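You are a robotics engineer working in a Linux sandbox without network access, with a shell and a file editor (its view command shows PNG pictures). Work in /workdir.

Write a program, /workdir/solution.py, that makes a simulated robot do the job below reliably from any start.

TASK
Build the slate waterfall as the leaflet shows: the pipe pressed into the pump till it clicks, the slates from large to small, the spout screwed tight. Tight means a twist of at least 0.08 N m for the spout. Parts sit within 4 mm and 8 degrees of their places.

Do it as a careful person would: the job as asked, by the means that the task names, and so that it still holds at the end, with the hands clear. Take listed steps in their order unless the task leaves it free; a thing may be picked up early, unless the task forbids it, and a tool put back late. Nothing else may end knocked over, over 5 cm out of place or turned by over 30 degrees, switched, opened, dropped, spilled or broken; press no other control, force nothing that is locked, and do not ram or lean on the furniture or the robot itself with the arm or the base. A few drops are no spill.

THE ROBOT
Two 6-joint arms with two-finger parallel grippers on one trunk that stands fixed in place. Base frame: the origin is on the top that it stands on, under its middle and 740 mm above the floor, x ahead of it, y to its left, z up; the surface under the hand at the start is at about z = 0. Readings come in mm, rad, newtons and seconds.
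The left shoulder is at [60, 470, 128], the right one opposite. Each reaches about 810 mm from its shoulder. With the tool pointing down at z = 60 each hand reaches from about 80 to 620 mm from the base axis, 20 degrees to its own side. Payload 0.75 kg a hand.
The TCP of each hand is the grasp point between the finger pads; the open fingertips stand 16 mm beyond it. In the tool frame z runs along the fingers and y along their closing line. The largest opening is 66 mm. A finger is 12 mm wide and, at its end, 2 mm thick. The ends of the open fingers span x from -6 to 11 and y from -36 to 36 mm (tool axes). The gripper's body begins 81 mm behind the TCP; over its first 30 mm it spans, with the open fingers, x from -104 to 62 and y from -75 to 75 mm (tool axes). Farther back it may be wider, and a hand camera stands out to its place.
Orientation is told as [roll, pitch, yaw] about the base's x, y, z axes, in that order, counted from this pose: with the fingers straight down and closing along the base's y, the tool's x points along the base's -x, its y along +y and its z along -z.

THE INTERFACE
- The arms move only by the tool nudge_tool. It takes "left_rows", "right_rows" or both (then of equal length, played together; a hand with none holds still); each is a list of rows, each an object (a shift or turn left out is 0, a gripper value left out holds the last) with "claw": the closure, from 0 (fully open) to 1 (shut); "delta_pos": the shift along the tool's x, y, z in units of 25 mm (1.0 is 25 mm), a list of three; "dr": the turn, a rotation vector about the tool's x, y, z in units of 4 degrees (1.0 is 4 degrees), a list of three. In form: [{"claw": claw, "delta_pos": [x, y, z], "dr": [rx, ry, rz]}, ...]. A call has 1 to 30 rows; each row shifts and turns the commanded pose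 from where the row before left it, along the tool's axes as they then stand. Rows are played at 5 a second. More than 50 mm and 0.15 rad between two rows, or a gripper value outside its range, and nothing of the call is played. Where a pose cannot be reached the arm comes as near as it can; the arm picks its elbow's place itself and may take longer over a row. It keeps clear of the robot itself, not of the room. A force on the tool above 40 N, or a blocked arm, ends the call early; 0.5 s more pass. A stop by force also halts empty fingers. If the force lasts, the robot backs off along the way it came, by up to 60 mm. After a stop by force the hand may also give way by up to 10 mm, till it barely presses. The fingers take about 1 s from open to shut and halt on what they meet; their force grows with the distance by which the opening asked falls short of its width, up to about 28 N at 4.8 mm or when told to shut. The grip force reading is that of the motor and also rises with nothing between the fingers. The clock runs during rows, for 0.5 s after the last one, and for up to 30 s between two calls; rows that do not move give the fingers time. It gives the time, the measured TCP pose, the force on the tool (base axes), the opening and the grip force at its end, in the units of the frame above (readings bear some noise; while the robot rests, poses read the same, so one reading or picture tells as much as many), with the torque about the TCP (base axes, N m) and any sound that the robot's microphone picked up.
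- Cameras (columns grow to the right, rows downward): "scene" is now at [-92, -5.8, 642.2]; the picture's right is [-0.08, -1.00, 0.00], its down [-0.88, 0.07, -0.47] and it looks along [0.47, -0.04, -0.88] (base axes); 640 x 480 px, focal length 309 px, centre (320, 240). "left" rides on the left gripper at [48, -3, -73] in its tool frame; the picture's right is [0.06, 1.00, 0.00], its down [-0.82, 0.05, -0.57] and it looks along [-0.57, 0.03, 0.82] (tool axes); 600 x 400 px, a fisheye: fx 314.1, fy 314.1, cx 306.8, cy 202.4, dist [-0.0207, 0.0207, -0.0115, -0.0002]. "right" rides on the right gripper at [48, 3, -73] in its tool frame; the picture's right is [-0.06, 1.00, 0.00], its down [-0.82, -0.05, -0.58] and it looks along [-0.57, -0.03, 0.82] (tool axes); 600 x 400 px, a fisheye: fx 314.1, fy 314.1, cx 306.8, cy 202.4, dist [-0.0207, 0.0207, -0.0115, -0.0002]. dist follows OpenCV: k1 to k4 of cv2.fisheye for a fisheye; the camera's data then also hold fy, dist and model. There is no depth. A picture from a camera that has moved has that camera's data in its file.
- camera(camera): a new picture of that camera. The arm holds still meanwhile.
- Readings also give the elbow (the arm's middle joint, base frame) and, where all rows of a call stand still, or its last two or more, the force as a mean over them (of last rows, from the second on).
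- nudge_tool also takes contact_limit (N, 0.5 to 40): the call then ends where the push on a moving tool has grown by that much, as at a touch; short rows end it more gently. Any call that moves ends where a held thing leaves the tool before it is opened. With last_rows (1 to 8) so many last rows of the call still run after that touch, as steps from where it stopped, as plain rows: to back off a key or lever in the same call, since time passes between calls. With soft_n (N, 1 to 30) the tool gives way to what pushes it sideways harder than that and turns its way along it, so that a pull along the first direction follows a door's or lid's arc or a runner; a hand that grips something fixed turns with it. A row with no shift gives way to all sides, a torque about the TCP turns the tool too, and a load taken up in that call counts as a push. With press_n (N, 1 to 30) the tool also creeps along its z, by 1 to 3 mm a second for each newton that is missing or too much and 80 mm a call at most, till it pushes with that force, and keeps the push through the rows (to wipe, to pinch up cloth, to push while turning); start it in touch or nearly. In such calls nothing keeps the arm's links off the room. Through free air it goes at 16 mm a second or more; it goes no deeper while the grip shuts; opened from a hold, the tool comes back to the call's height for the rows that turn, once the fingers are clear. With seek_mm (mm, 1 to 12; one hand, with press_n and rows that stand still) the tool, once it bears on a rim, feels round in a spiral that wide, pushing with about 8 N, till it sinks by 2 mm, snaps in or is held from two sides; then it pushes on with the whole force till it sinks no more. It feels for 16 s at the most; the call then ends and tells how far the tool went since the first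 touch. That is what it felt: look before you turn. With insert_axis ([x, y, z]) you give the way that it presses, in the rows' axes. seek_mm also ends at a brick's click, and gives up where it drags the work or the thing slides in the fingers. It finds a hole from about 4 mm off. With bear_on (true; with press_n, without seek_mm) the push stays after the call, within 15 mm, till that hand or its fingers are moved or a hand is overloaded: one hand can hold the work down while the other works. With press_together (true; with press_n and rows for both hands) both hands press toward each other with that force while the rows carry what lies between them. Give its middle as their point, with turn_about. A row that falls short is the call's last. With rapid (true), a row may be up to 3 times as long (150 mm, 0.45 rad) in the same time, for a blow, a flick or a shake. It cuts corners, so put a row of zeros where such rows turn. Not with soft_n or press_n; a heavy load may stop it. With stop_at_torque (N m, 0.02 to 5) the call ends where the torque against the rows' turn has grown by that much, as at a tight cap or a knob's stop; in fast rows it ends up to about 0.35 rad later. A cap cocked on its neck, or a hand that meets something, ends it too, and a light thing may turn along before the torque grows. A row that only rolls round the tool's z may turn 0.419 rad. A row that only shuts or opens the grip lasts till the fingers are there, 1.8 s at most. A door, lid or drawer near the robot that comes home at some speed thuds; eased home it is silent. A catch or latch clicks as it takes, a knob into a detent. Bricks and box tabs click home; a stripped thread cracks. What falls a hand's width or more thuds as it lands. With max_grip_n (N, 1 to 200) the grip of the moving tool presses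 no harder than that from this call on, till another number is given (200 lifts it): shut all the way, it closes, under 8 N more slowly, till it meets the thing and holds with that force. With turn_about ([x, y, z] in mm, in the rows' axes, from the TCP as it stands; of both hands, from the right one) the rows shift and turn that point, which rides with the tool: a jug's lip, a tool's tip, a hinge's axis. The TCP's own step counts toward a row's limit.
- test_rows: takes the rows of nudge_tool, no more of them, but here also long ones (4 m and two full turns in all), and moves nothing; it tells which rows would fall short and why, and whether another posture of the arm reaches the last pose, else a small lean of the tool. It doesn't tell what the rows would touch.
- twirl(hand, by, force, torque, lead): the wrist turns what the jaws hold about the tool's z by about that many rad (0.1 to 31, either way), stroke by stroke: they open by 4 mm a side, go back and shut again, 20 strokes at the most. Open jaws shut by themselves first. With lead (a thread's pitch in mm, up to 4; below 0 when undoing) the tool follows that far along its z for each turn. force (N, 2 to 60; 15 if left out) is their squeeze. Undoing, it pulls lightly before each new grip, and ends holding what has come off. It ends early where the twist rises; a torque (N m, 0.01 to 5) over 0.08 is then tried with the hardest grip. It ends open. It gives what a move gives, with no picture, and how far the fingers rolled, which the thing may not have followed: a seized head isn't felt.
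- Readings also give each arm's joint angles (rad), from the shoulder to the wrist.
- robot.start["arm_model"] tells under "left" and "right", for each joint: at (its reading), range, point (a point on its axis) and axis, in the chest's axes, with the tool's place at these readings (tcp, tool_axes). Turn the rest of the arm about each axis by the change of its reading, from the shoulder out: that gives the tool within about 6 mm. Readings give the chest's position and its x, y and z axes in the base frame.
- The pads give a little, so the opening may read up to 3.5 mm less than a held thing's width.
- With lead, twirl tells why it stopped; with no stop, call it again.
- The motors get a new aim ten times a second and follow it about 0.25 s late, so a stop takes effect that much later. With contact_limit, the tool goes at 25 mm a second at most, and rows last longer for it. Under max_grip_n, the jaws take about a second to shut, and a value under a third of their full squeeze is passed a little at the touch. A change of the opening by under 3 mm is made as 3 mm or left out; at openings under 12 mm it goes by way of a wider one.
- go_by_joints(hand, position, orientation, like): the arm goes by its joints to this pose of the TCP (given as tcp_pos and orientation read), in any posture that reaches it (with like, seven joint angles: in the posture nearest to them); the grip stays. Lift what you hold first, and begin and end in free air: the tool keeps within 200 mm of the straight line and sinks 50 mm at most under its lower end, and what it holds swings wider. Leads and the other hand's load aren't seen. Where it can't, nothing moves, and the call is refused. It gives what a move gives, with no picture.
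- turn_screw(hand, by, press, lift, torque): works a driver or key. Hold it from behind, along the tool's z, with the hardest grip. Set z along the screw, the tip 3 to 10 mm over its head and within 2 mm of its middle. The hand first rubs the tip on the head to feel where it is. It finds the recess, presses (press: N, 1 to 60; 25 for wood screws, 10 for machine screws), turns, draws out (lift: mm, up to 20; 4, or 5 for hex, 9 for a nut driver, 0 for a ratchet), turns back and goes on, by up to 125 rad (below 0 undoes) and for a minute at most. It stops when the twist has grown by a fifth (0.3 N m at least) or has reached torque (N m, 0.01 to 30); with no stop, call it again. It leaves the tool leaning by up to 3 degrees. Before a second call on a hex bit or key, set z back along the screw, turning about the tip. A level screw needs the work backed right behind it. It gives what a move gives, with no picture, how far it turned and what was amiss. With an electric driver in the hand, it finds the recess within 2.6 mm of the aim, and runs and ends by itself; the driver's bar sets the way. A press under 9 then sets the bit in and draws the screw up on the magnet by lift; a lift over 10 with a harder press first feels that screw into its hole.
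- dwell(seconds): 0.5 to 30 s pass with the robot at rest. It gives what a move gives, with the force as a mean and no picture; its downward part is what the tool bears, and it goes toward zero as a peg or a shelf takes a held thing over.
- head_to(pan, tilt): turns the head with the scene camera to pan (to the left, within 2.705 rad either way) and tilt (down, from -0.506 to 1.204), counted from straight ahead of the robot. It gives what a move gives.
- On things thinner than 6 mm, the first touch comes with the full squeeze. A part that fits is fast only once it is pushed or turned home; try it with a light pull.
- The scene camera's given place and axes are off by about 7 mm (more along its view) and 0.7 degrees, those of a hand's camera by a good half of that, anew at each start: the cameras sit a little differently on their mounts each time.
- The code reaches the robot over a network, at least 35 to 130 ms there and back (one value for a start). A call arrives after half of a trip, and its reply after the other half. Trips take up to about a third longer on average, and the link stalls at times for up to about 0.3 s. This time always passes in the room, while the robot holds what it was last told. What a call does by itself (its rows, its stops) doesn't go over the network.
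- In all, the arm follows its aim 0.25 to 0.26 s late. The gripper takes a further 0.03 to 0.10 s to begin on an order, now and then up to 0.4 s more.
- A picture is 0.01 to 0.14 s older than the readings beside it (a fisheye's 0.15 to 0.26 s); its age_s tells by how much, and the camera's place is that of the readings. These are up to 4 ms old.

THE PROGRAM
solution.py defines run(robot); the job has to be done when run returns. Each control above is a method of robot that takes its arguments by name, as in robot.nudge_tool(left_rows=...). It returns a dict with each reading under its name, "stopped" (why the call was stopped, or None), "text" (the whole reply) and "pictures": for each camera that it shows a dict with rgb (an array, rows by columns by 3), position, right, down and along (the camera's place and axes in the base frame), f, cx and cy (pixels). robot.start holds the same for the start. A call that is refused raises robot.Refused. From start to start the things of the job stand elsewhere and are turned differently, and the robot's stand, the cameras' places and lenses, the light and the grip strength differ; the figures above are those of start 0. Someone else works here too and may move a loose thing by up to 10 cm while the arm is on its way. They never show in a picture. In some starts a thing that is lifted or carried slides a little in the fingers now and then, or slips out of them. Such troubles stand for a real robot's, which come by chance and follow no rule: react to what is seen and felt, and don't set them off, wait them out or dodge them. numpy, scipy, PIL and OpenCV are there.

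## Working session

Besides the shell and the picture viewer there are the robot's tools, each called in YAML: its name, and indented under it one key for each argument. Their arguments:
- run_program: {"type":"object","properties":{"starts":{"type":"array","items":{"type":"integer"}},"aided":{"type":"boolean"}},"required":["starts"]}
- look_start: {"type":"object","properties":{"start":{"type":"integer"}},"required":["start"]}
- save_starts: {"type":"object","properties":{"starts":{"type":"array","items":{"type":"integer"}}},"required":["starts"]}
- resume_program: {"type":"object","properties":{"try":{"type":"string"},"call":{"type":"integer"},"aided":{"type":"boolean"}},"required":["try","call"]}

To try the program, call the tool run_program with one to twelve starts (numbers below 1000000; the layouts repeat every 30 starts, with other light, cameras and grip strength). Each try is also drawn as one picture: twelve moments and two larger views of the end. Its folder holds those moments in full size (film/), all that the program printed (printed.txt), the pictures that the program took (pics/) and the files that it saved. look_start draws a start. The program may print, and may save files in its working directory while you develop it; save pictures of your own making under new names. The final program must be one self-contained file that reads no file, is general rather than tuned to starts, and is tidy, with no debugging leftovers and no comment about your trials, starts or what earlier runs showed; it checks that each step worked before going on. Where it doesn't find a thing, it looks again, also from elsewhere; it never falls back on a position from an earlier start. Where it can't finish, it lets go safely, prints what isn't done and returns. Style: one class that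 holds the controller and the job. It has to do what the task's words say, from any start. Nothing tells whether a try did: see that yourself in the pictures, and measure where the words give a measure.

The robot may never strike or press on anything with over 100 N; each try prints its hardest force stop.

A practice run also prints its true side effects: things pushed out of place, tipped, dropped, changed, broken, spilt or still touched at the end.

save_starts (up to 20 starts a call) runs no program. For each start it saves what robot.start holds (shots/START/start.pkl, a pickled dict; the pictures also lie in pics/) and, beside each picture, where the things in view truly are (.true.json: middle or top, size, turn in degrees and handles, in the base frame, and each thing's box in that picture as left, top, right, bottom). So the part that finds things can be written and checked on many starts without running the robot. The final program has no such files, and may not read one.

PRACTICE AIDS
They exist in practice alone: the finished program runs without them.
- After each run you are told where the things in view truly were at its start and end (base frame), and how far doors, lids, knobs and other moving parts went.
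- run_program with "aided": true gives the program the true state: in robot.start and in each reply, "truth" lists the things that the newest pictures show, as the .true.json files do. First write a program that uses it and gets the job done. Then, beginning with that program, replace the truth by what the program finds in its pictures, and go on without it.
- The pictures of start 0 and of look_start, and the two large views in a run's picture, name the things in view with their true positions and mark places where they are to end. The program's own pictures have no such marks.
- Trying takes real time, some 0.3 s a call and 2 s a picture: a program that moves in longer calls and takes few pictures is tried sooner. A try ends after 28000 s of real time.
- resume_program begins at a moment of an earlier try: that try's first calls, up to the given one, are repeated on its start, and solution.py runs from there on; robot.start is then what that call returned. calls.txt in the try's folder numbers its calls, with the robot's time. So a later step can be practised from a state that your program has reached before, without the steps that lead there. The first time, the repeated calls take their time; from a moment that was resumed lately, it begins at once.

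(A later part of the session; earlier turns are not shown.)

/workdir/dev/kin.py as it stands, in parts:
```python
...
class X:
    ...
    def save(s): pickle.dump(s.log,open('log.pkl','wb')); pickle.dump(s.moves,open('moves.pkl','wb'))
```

View /workdir/view/a.png

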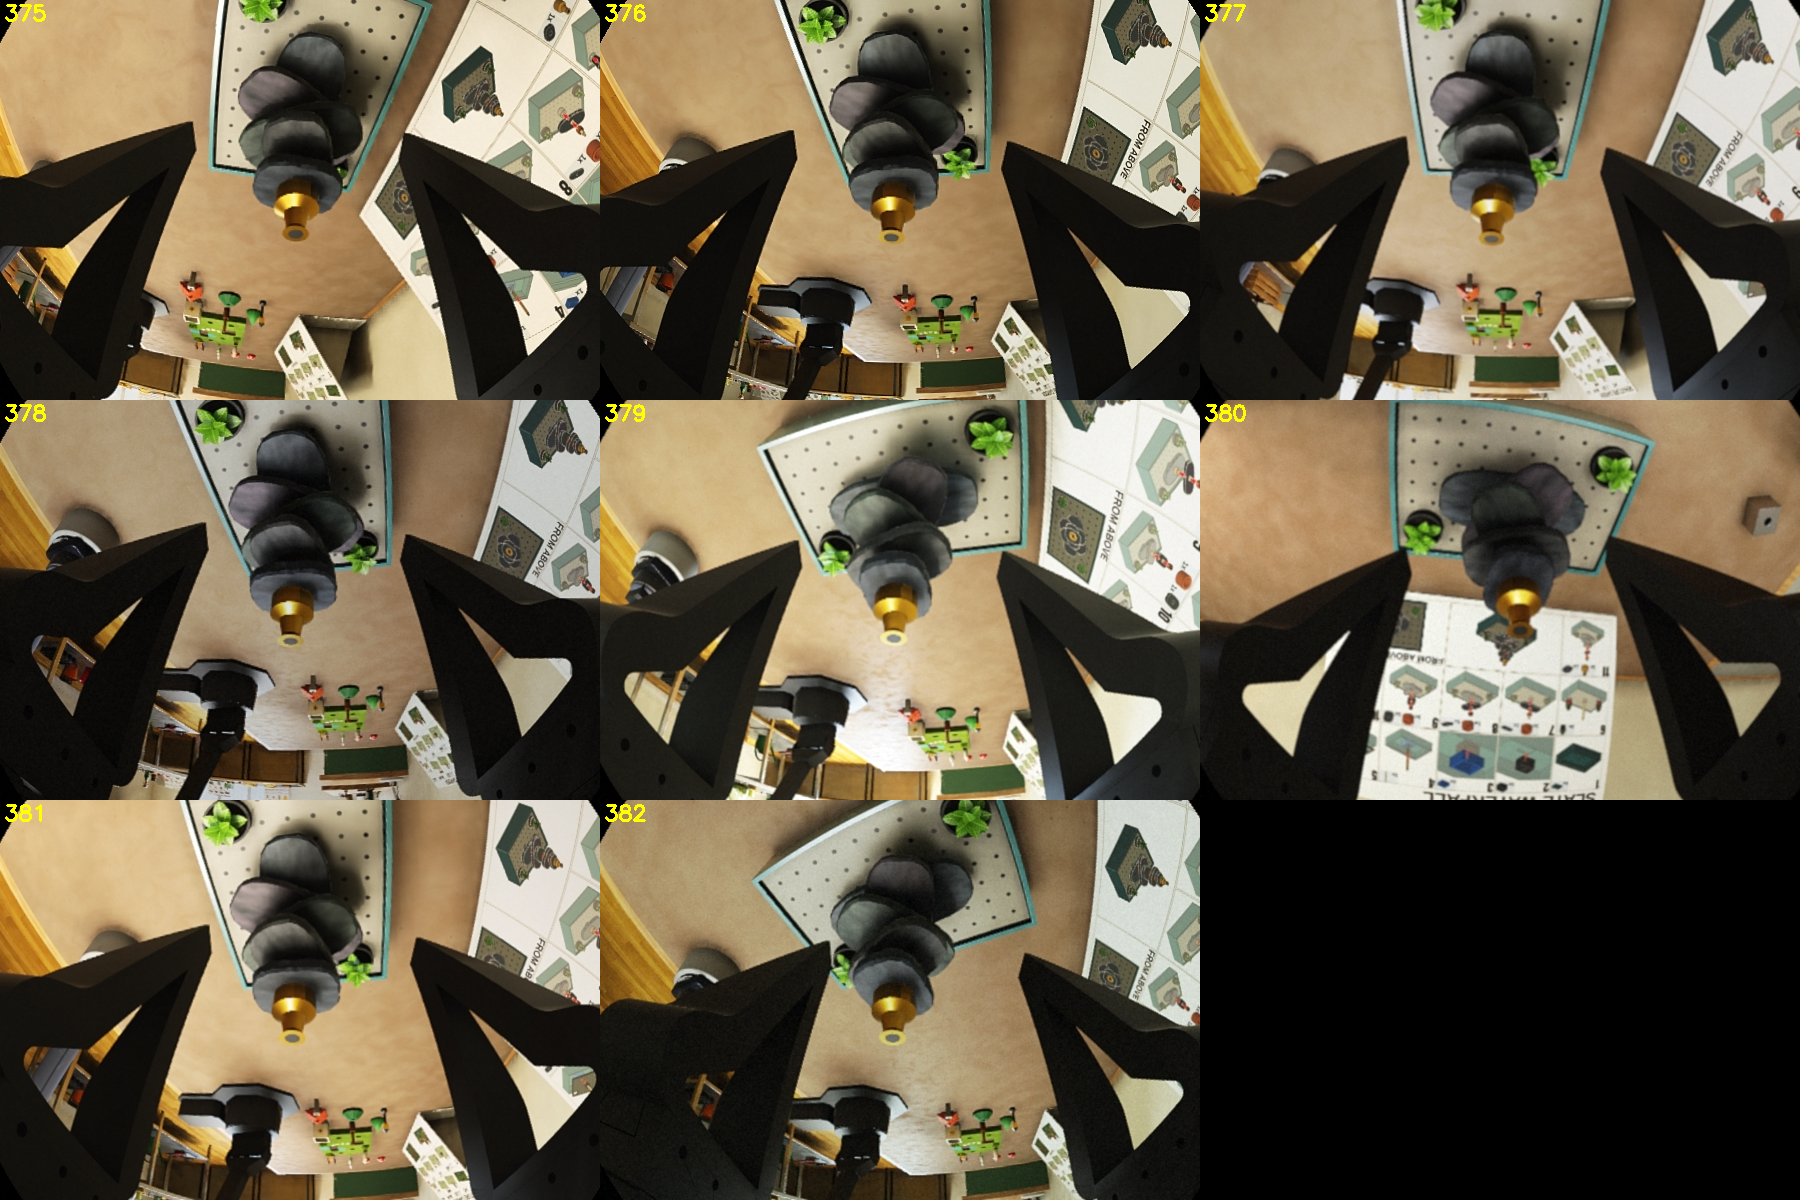

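run_program:
  starts: [383,384,385,386,387,388,389,390]

```text
start 383: the program ran to its end; ended at 2042 s after 1795 calls; force stops 0; side effects: none; picture: runs/094_start383/film.png
truly, at the start (base frame, mm): waterfall basin middle [305.0, 90.0, 28.0], turned -90.0 degrees; cordless pump middle [313.0, -106.0, 17.0], turned -133.0 degrees; filter jacket middle [238.0, 485.0, 13.0], turned -127.0 degrees; basin deck middle [387.0, 340.0, 11.0], turned -86.0 degrees; largest slate middle [55.0, -215.0, 5.0], turned -130.0 degrees; spacer middle [324.0, -269.0, 7.0], turned 88.0 degrees; large slate middle [552.0, -337.0, 5.0], turned 59.0 degrees; spacer middle [333.0, -180.0, 7.0], turned 160.0 degrees; middle slate middle [108.0, 120.0, 5.0], turned 112.0 degrees; spacer middle [422.0, -363.0, 7.0], turned -160.0 degrees; small slate middle [446.0, -45.0, 5.0], turned -37.0 degrees; spacer middle [449.0, 61.0, 7.0], turned -154.0 degrees; smallest slate middle [218.0, -302.0, 5.0], turned 120.0 degrees; plant cup middle [415.0, -186.0, 33.0], turned 40.0 degrees; plant cup middle [212.0, -95.0, 33.0], turned -178.0 degrees; riser pipe middle [204.0, 371.0, 84.0], turned -112.0 degrees
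truly, at the end (base frame, mm): waterfall basin middle [305.0, 90.0, 28.0], turned -90.0 degrees; basin deck middle [306.0, 90.0, 57.0], turned -90.0 degrees; largest slate middle [305.0, 90.0, 72.0], turned 89.0 degrees; large slate middle [305.0, 89.0, 96.0], turned 150.0 degrees; middle slate middle [305.0, 89.0, 120.0], turned -151.0 degrees; small slate middle [305.0, 89.0, 144.0], turned 110.0 degrees; spacer middle [305.0, 89.0, 156.0], turned -113.0 degrees; smallest slate middle [305.0, 90.0, 168.0], turned 177.0 degrees; plant cup middle [259.0, 168.0, 56.0], turned -62.0 degrees; plant cup middle [352.0, 12.0, 56.0], turned 152.0 degrees; spout middle [305.0, 90.0, 189.0], turned 94.0 degrees; wiper head middle [55.0, 735.0, 23.0], turned -90.0 degrees; rake head middle [105.0, 795.0, 22.0], turned -90.0 degrees; brush head middle [5.0, 795.0, 20.0], turned -90.0 degrees; cottage middle [250.0, -585.0, 26.0], turned -90.0 degrees; fir trunk middle [335.0, -595.0, 34.0], turned -90.0 degrees
The waterfall is built.

start 384: the program ran to its end; ended at 1795 s after 1499 calls; force stops 0; side effects: none; picture: runs/094_start384/film.png
truly, at the start (base frame, mm): waterfall basin middle [299.0, 84.0, 28.0], turned -76.0 degrees; cordless pump middle [282.0, 303.0, 17.0], turned -61.0 degrees; filter jacket middle [84.0, 97.0, 13.0], turned -172.0 degrees; basin deck middle [452.0, 332.0, 11.0], turned -3.0 degrees; largest slate middle [172.0, -163.0, 5.0], turned -165.0 degrees; spacer middle [475.0, -68.0, 7.0], turned 44.0 degrees; large slate middle [599.0, -305.0, 5.0], turned 53.0 degrees; spacer middle [411.0, -476.0, 7.0], turned -19.0 degrees; middle slate middle [442.0, -151.0, 5.0], turned 58.0 degrees; spacer middle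 [273.0, -236.0, 7.0], turned 168.0 degrees; small slate middle [337.0, -147.0, 5.0], turned 8.0 degrees; spacer middle [468.0, -385.0, 7.0], turned 89.0 degrees; smallest slate middle [174.0, -256.0, 5.0], turned 49.0 degrees; plant cup middle [447.0, -331.0, 33.0], turned -161.0 degrees; plant cup middle [254.0, -297.0, 33.0], turned -50.0 degrees; riser pipe middle [160.0, 271.0, 84.0], turned -95.0 degrees
truly, at the end (base frame, mm): waterfall basin middle [299.0, 83.0, 28.0], turned -76.0 degrees; basin deck middle [300.0, 84.0, 57.0], turned 104.0 degrees; largest slate middle [299.0, 84.0, 72.0], turned 105.0 degrees; spacer middle [299.0, 83.0, 156.0], turned 58.0 degrees; large slate middle [299.0, 84.0, 96.0], turned 165.0 degrees; middle slate middle [299.0, 83.0, 120.0], turned 45.0 degrees; small slate middle [299.0, 83.0, 144.0], turned -55.0 degrees; smallest slate middle [299.0, 83.0, 168.0], turned 13.0 degrees; plant cup middle [235.0, 149.0, 56.0], turned 159.0 degrees; plant cup middle [364.0, 20.0, 56.0], turned -53.0 degrees; spout middle [299.0, 84.0, 189.0], turned -23.0 degrees; wiper head middle [55.0, 635.0, 23.0], turned -90.0 degrees; rake head middle [105.0, 695.0, 22.0], turned -90.0 degrees; brush head middle [5.0, 695.0, 20.0], turned -90.0 degrees; cottage middle [250.0, -685.0, 26.0], turned -90.0 degrees; cottage roof middle [250.0, -590.0, 16.0], turned -90.0 degrees
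The waterfall is built.

start 385: the program ran to its end; ended at 2060 s after 1784 calls; force stops 0; side effects: none; picture: runs/094_start385/film.png
truly, at the start (base frame, mm): waterfall basin middle [345.0, 80.0, 28.0], turned -96.0 degrees; cordless pump middle [67.0, 181.0, 17.0], turned 25.0 degrees; filter jacket middle [144.0, 327.0, 13.0], turned 79.0 degrees; basin deck middle [414.0, 354.0, 11.0], turned 90.0 degrees; largest slate middle [137.0, 46.0, 5.0], turned 26.0 degrees; spacer middle [396.0, -88.0, 7.0], turned 176.0 degrees; large slate middle [313.0, -86.0, 5.0], turned 175.0 degrees; spacer middle [408.0, -187.0, 7.0], turned 105.0 degrees; middle slate middle [251.0, 292.0, 5.0], turned -18.0 degrees; spacer middle [472.0, 92.0, 7.0], turned 145.0 degrees; small slate middle [139.0, -140.0, 5.0], turned -27.0 degrees; spacer middle [318.0, -176.0, 7.0], turned 128.0 degrees; smallest slate middle [96.0, -249.0, 5.0], turned -130.0 degrees; plant cup middle [473.0, -186.0, 33.0], turned 104.0 degrees; plant cup middle [277.0, -363.0, 33.0], turned -61.0 degrees; riser pipe middle [272.0, 479.0, 84.0], turned -81.0 degrees
truly, at the end (base frame, mm): waterfall basin middle [345.0, 80.0, 28.0], turned -96.0 degrees; basin deck middle [344.0, 79.0, 57.0], turned 84.0 degrees; largest slate middle [344.0, 79.0, 72.0], turned 84.0 degrees; large slate middle [344.0, 79.0, 96.0], turned -35.0 degrees; middle slate middle [344.0, 79.0, 120.0], turned 23.0 degrees; spacer middle [344.0, 79.0, 156.0], turned 114.0 degrees; small slate middle [345.0, 79.0, 144.0], turned -76.0 degrees; smallest slate middle [344.0, 79.0, 168.0], turned -4.0 degrees; plant cup middle [382.0, -3.0, 56.0], turned -172.0 degrees; plant cup middle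 [307.0, 162.0, 56.0], turned 96.0 degrees; spout middle [345.0, 80.0, 189.0], turned 47.0 degrees; wiper head middle [55.0, 735.0, 23.0], turned -90.0 degrees; cottage middle [250.0, -585.0, 26.0], turned -90.0 degrees; brush head middle [5.0, 795.0, 20.0], turned -90.0 degrees; fir trunk middle [335.0, -595.0, 34.0], turned -90.0 degrees; cottage roof middle [250.0, -490.0, 16.0], turned -90.0 degrees
Trying again: the right arm can't reach its goal
The waterfall is built.

start 386: the program ran to its end; ended at 1789 s after 1414 calls; force stops 0; side effects: none; picture: runs/094_start386/film.png
truly, at the start (base frame, mm): waterfall basin middle [305.0, -10.0, 28.0], turned -90.0 degrees; cordless pump middle [220.0, -163.0, 17.0], turned -84.0 degrees; filter jacket middle [157.0, -1.0, 13.0], turned 104.0 degrees; basin deck middle [369.0, 233.0, 11.0], turned -179.0 degrees; largest slate middle [72.0, -211.0, 5.0], turned 17.0 degrees; spacer middle [382.0, -178.0, 7.0], turned -75.0 degrees; large slate middle [437.0, -71.0, 5.0], turned -78.0 degrees; spacer middle [285.0, -446.0, 7.0], turned 153.0 degrees; middle slate middle [285.0, -224.0, 5.0], turned -83.0 degrees; spacer middle [536.0, -270.0, 7.0], turned -136.0 degrees; small slate middle [376.0, -280.0, 5.0], turned -1.0 degrees; spacer middle [411.0, -226.0, 7.0], turned -105.0 degrees; smallest slate middle [168.0, -102.0, 5.0], turned -10.0 degrees; plant cup middle [495.0, -479.0, 33.0], turned -131.0 degrees; plant cup middle [456.0, -337.0, 33.0], turned 150.0 degrees; riser pipe middle [289.0, 375.0, 84.0], turned -73.0 degrees
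truly, at the end (base frame, mm): waterfall basin middle [305.0, -10.0, 28.0], turned -90.0 degrees; basin deck middle [305.0, -9.0, 57.0], turned -90.0 degrees; largest slate middle [305.0, -9.0, 72.0], turned 88.0 degrees; large slate middle [305.0, -10.0, 96.0], turned -33.0 degrees; middle slate middle [305.0, -10.0, 120.0], turned -151.0 degrees; small slate middle [306.0, -10.0, 144.0], turned 109.0 degrees; smallest slate middle [305.0, -10.0, 168.0], turned -1.0 degrees; plant cup middle [351.0, -87.0, 56.0], turned 9.0 degrees; plant cup middle [260.0, 69.0, 56.0], turned -168.0 degrees; spout middle [305.0, -10.0, 189.0], turned -159.0 degrees; wiper head middle [55.0, 635.0, 23.0], turned -90.0 degrees; brush head middle [5.0, 695.0, 20.0], turned -90.0 degrees; cottage middle [250.0, -685.0, 26.0], turned -90.0 degrees; cottage roof middle [250.0, -590.0, 16.0], turned -90.0 degrees; green tool handle middle [45.0, 800.0, 8.0], turned -90.0 degrees; chimney middle [260.0, -520.0, 19.0], turned -90.0 degrees
The waterfall is built.

start 387: the program ran to its end; ended at 1927 s after 1532 calls; force stops 0; side effects: none; picture: runs/094_start387/film.png
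truly, at the start (base frame, mm): waterfall basin middle [247.0, -31.0, 28.0], turned -3.0 degrees; cordless pump middle [421.0, 80.0, 17.0], turned 89.0 degrees; filter jacket middle [219.0, 371.0, 13.0], turned -143.0 degrees; basin deck middle [377.0, 305.0, 11.0], turned -88.0 degrees; largest slate middle [120.0, -180.0, 5.0], turned -10.0 degrees; spacer middle [467.0, -400.0, 7.0], turned 117.0 degrees; large slate middle [444.0, -108.0, 5.0], turned -84.0 degrees; spacer middle [233.0, -280.0, 7.0], turned 16.0 degrees; middle slate middle [323.0, -201.0, 5.0], turned 172.0 degrees; spacer middle [390.0, -290.0, 7.0], turned 171.0 degrees; small slate middle [475.0, -485.0, 5.0], turned -151.0 degrees; spacer middle [336.0, -440.0, 7.0], turned -174.0 degrees; smallest slate middle [461.0, -317.0, 5.0], turned 79.0 degrees; plant cup middle [240.0, -413.0, 33.0], turned -154.0 degrees; plant cup middle [391.0, -398.0, 33.0], turned -137.0 degrees; riser pipe middle [247.0, 262.0, 84.0], turned -103.0 degrees
truly, at the end (base frame, mm): waterfall basin middle [247.0, -31.0, 28.0], turned -3.0 degrees; basin deck middle [248.0, -30.0, 57.0], turned -3.0 degrees; largest slate middle [248.0, -30.0, 72.0], turned -3.0 degrees; large slate middle [248.0, -31.0, 96.0], turned -123.0 degrees; middle slate middle [248.0, -30.0, 120.0], turned -64.0 degrees; small slate middle [248.0, -31.0, 144.0], turned -163.0 degrees; smallest slate middle [248.0, -31.0, 168.0], turned 86.0 degrees; plant cup middle [329.0, 12.0, 56.0], turned 37.0 degrees; plant cup middle [168.0, -72.0, 56.0], turned -126.0 degrees; spout middle [247.0, -31.0, 189.0], turned -18.0 degrees; wiper head middle [55.0, 635.0, 23.0], turned -90.0 degrees; rake head middle [105.0, 695.0, 22.0],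 turned -90.0 degrees; brush head middle [5.0, 695.0, 20.0], turned -90.0 degrees; cottage middle [250.0, -685.0, 26.0], turned -90.0 degrees; cottage roof middle [250.0, -590.0, 16.0], turned -90.0 degrees; green tool handle middle [45.0, 800.0, 8.0], turned -90.0 degrees
The waterfall is built.

start 388: the program ran to its end; ended at 2301 s after 1664 calls; force stops 0; side effects: none; picture: runs/094_start388/film.png
truly, at the start (base frame, mm): waterfall basin middle [256.0, 133.0, 28.0], turned -174.0 degrees; cordless pump middle [249.0, 334.0, 17.0], turned -160.0 degrees; filter jacket middle [149.0, 318.0, 13.0], turned -161.0 degrees; basin deck middle [389.0, 430.0, 11.0], turned -102.0 degrees; largest slate middle [135.0, -5.0, 5.0], turned 178.0 degrees; spacer middle [564.0, -40.0, 7.0], turned 39.0 degrees; large slate middle [157.0, -266.0, 5.0], turned 24.0 degrees; spacer middle [253.0, -55.0, 7.0], turned 171.0 degrees; middle slate middle [447.0, 171.0, 5.0], turned -90.0 degrees; spacer middle [421.0, 50.0, 7.0], turned -88.0 degrees; small slate middle [587.0, -181.0, 5.0], turned 118.0 degrees; spacer middle [321.0, -282.0, 7.0], turned -127.0 degrees; smallest slate middle [85.0, -104.0, 5.0], turned -179.0 degrees; plant cup middle [476.0, -28.0, 33.0], turned 17.0 degrees; plant cup middle [400.0, -53.0, 33.0], turned 9.0 degrees; riser pipe middle [243.0, 589.0, 84.0], turned -71.0 degrees
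truly, at the end (base frame, mm): waterfall basin middle [256.0, 133.0, 28.0], turned -174.0 degrees; basin deck middle [256.0, 133.0, 57.0], turned 6.0 degrees; largest slate middle [257.0, 133.0, 72.0], turned 6.0 degrees; large slate middle [257.0, 133.0, 96.0], turned 67.0 degrees; middle slate middle [256.0, 133.0, 120.0], turned -54.0 degrees; small slate middle [256.0, 133.0, 144.0], turned -154.0 degrees; smallest slate middle [256.0, 133.0, 168.0], turned 95.0 degrees; plant cup middle [330.0, 187.0, 56.0], turned -49.0 degrees; plant cup middle [183.0, 79.0, 56.0], turned 16.0 degrees; spout middle [257.0, 133.0, 189.0], turned 38.0 degrees; pipe holder middle [243.0, 589.0, 15.0], turned -71.0 degrees; wiper head middle [55.0, 835.0, 23.0], turned -90.0 degrees; garden base middle [305.0, -680.0, 12.0], turned -90.0 degrees; cottage middle [250.0, -485.0, 26.0], turned -90.0 degrees; brush head middle [5.0, 895.0, 20.0], turned -90.0 degrees; fir trunk middle [335.0, -495.0, 34.0], turned -90.0 degrees
Trying again: the cup doesn't go into its place
Trying again: the right arm was stopped: stopped in row 6 (right hand): the held thing left the tool; the commanded pose is now the measured one
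The waterfall is built.

start 389: the program ran to its end; ended at 4448 s after 2627 calls; force stops 0; side effects: none; picture: runs/094_start389/film.png
truly, at the start (base frame, mm): waterfall basin middle [204.0, 35.0, 28.0], turned 172.0 degrees; cordless pump middle [182.0, 374.0, 17.0], turned 148.0 degrees; filter jacket middle [260.0, 488.0, 13.0], turned -19.0 degrees; basin deck middle [421.0, 284.0, 11.0], turned -90.0 degrees; largest slate middle [35.0, -315.0, 5.0], turned 171.0 degrees; spacer middle [153.0, -133.0, 7.0], turned 12.0 degrees; large slate middle [490.0, -256.0, 5.0], turned 100.0 degrees; spacer middle [168.0, -179.0, 7.0], turned -131.0 degrees; middle slate middle [385.0, -58.0, 5.0], turned -85.0 degrees; spacer middle [589.0, -350.0, 7.0], turned -54.0 degrees; small slate middle [358.0, -178.0, 5.0], turned 84.0 degrees; spacer middle [339.0, -330.0, 7.0], turned -26.0 degrees; smallest slate middle [253.0, -329.0, 5.0], turned -144.0 degrees; plant cup middle [330.0, -256.0, 33.0], turned 17.0 degrees; plant cup middle [246.0, -221.0, 33.0], turned -1.0 degrees; riser pipe middle [271.0, 380.0, 84.0], turned -120.0 degrees
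truly, at the end (base frame, mm): waterfall basin middle [204.0, 35.0, 28.0], turned 172.0 degrees; basin deck middle [205.0, 35.0, 57.0], turned 172.0 degrees; largest slate middle [204.0, 35.0, 72.0], turned -7.0 degrees; large slate middle [204.0, 36.0, 96.0], turned 53.0 degrees; middle slate middle [203.0, 35.0, 120.0], turned -67.0 degrees; small slate middle [203.0, 35.0, 144.0], turned 13.0 degrees; smallest slate middle [253.0, -329.0, 5.0], turned -144.0 degrees; plant cup middle [121.0, 0.0, 56.0], turned 28.0 degrees; plant cup middle [288.0, 71.0, 56.0], turned -175.0 degrees; riser pipe middle [204.0, 35.0, 105.0], turned -170.0 degrees; spout middle [556.0, -246.0, 15.0], turned 73.0 degrees; wiper head middle [55.0, 685.0, 23.0], turned -90.0 degrees; rake head middle [105.0, 745.0, 22.0], turned -90.0 degrees; brush head middle [5.0, 745.0, 20.0], turned -90.0 degrees; cottage middle [250.0, -635.0, 26.0], turned -90.0 degrees; cottage roof middle [250.0, -540.0, 16.0], turned -90.0 degrees
Trying again: the right arm was stopped: stopped in row 8 (right hand): the held thing left the tool; the commanded pose is now the measured one
Trying again: no spacer was found
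Trying again: no spacer was found
Trying again: no spacer was found
Trying again: no spacer was found
Trying again: no spacer was found
Trying again: no spacer was found
no spacer was found
not done: spacer
not done: smallest slate
not done: spout

start 390: the program ran to its end; ended at 1905 s after 1582 calls; force stops 0; side effects: none; picture: runs/094_start390/film.png
truly, at the start (base frame, mm): waterfall basin middle [178.0, 9.0, 28.0], turned 2.0 degrees; cordless pump middle [396.0, 75.0, 17.0], turned -100.0 degrees; filter jacket middle [35.0, 168.0, 13.0], turned -119.0 degrees; basin deck middle [334.0, 295.0, 11.0], turned -90.0 degrees; largest slate middle [189.0, -203.0, 5.0], turned -84.0 degrees; spacer middle [347.0, -129.0, 7.0], turned -92.0 degrees; large slate middle [414.0, -182.0, 5.0], turned -84.0 degrees; spacer middle [355.0, -453.0, 7.0], turned 47.0 degrees; middle slate middle [386.0, -47.0, 5.0], turned 47.0 degrees; spacer middle [357.0, -303.0, 7.0], turned -123.0 degrees; small slate middle [31.0, -131.0, 5.0], turned -117.0 degrees; spacer middle [438.0, -363.0, 7.0], turned -86.0 degrees; smallest slate middle [276.0, -313.0, 5.0], turned 160.0 degrees; plant cup middle [161.0, -342.0, 33.0], turned -166.0 degrees; plant cup middle [349.0, -509.0, 33.0], turned -8.0 degrees; riser pipe middle [158.0, 322.0, 84.0], turned -101.0 degrees
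truly, at the end (base frame, mm): waterfall basin middle [178.0, 10.0, 28.0], turned 2.0 degrees; basin deck middle [178.0, 11.0, 57.0], turned 2.0 degrees; largest slate middle [178.0, 10.0, 72.0], turned 1.0 degrees; spacer middle [179.0, 11.0, 132.0], turned -78.0 degrees; large slate middle [179.0, 10.0, 96.0], turned -119.0 degrees; middle slate middle [179.0, 11.0, 120.0], turned -59.0 degrees; small slate middle [179.0, 11.0, 144.0], turned -161.0 degrees; spacer middle [178.0, 11.0, 84.0], turned -100.0 degrees; smallest slate middle [179.0, 11.0, 168.0], turned -89.0 degrees; plant cup middle [255.0, 59.0, 56.0], turned 59.0 degrees; plant cup middle [101.0, -37.0, 56.0], turned -100.0 degrees; riser pipe middle [178.0, 10.0, 105.0], turned 46.0 degrees; spout middle [178.0, 11.0, 189.0], turned 44.0 degrees; cottage middle [200.0, -685.0, 26.0], turned -90.0 degrees; rake head middle [55.0, 695.0, 22.0], turned -90.0 degrees; wiper head middle [5.0, 635.0, 23.0], turned -90.0 degrees
Trying again: the right arm was stopped: stopped in row 18 (right hand): the held thing left the tool; the commanded pose is now the measured one
The waterfall is built.
```

```bash
cd /workdir && cmp solution.py final_093.py && echo same && python3 -m py_compile solution.py && echo compiles && ls runs/094_start389 && cat runs/094_start389/printed.txt | tail -30 && ls runs/094_start389/pics | grep png | tail -60 | tr '\n' ' '
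```

```text
same
compiles
calls.txt
film
film.png
pics
printed.txt
solution.py
Trying again: the right arm was stopped: stopped in row 8 (right hand): the held thing left the tool; the commanded pose is now the measured one
Trying again: no spacer was found
Trying again: no spacer was found
Trying again: no spacer was found
Trying again: no spacer was found
Trying again: no spacer was found
Trying again: no spacer was found
no spacer was found
not done: spacer
not done: smallest slate
not done: spout
2690_right.png 2694_right.png 2698_left.png 2701_left.png 278_left.png 282_left.png 285_left.png 308_left.png 311_left.png 316_left.png 336_left.png 340_left.png 343_left.png 351_left.png 365_left.png 369_left.png 405_left.png 430_left.png 433_left.png 440_right.png 545_right.png 548_right.png 554_right.png 567_right.png 584_right.png 587_right.png 609_right.png 612_right.png 615_right.png 620_right.png 634_right.png 639_right.png 642_right.png 663_right.png 666_right.png 670_right.png 746_right.png 769_right.png 786_right.png 799_right.png 807_right.png 812_scene.png 815_scene.png 818_scene.png 822_right.png 825_right.png 834_right.png 847_right.png 852_right.png 890_right.png 893_right.png 897_right.png 919_right.png 932_right.png 936_right.png 972_right.png 975_right.png 978_right.png 983_right.png 996_right.png 
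```

View /workdir/runs/094_start389/film.png

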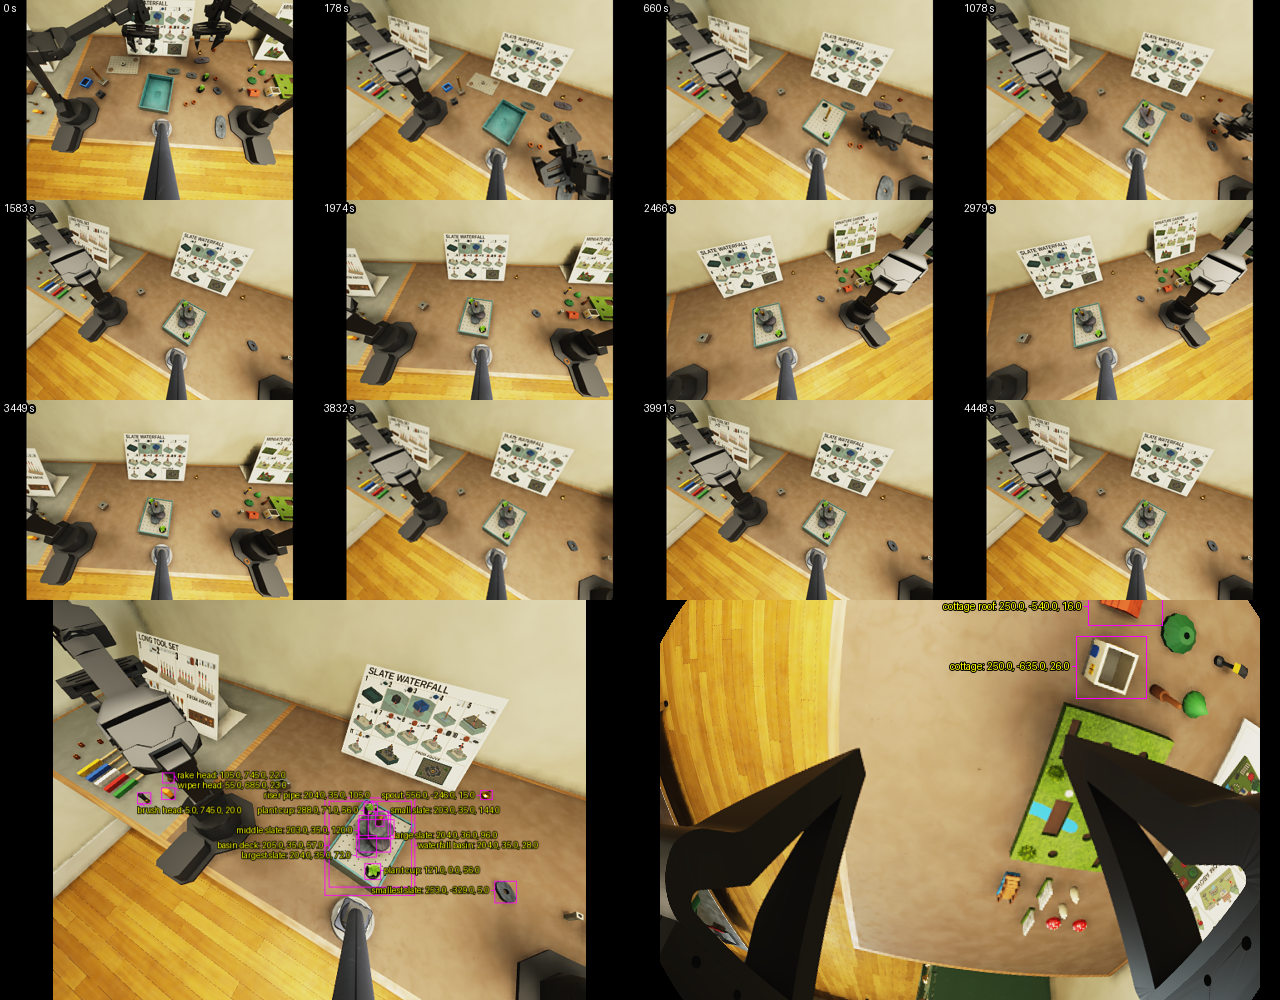

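```bash
cd /workdir && ls runs/094_start389/film && python3 - <<'E'
from PIL import Image
import glob
fs=sorted(glob.glob('runs/094_start389/film/*.png'))
print(fs)
sel=[fs[0],fs[5],fs[8]]
out=Image.new('RGB',(1500,500))
for i,f in enumerate(sel):
    im=Image.open(f).convert('RGB'); w,h=im.size
    c=im.crop((int(w*0.70),int(h*0.58),int(w*0.70)+int(h*0.4),int(h*0.98))).resize((500,500),Image.LANCZOS)
    out.paste(c,(500*i,0))
out.save('view/a.png')
E
```

```text
00_0s.png
01_178s.png
02_660s.png
03_1078s.png
04_1583s.png
05_1974s.png
06_2466s.png
07_2979s.png
08_3449s.png
09_3832s.png
10_3991s.png
11_4448s.png
['runs/094_start389/film/00_0s.png', 'runs/094_start389/film/01_178s.png', 'runs/094_start389/film/02_660s.png', 'runs/094_start389/film/03_1078s.png', 'runs/094_start389/film/04_1583s.png', 'runs/094_start389/film/05_1974s.png', 'runs/094_start389/film/06_2466s.png', 'runs/094_start389/film/07_2979s.png', 'runs/094_start389/film/08_3449s.png', 'runs/094_start389/film/09_3832s.png', 'runs/094_start389/film/10_3991s.png', 'runs/094_start389/film/11_4448s.png']
```

View /workdir/view/a.png

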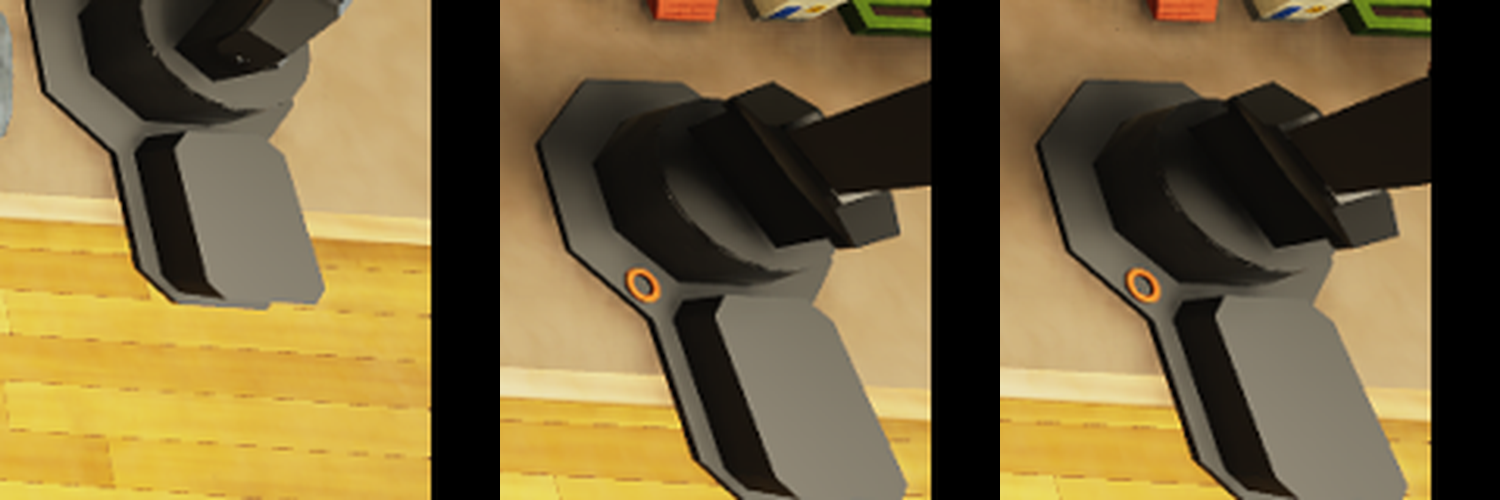

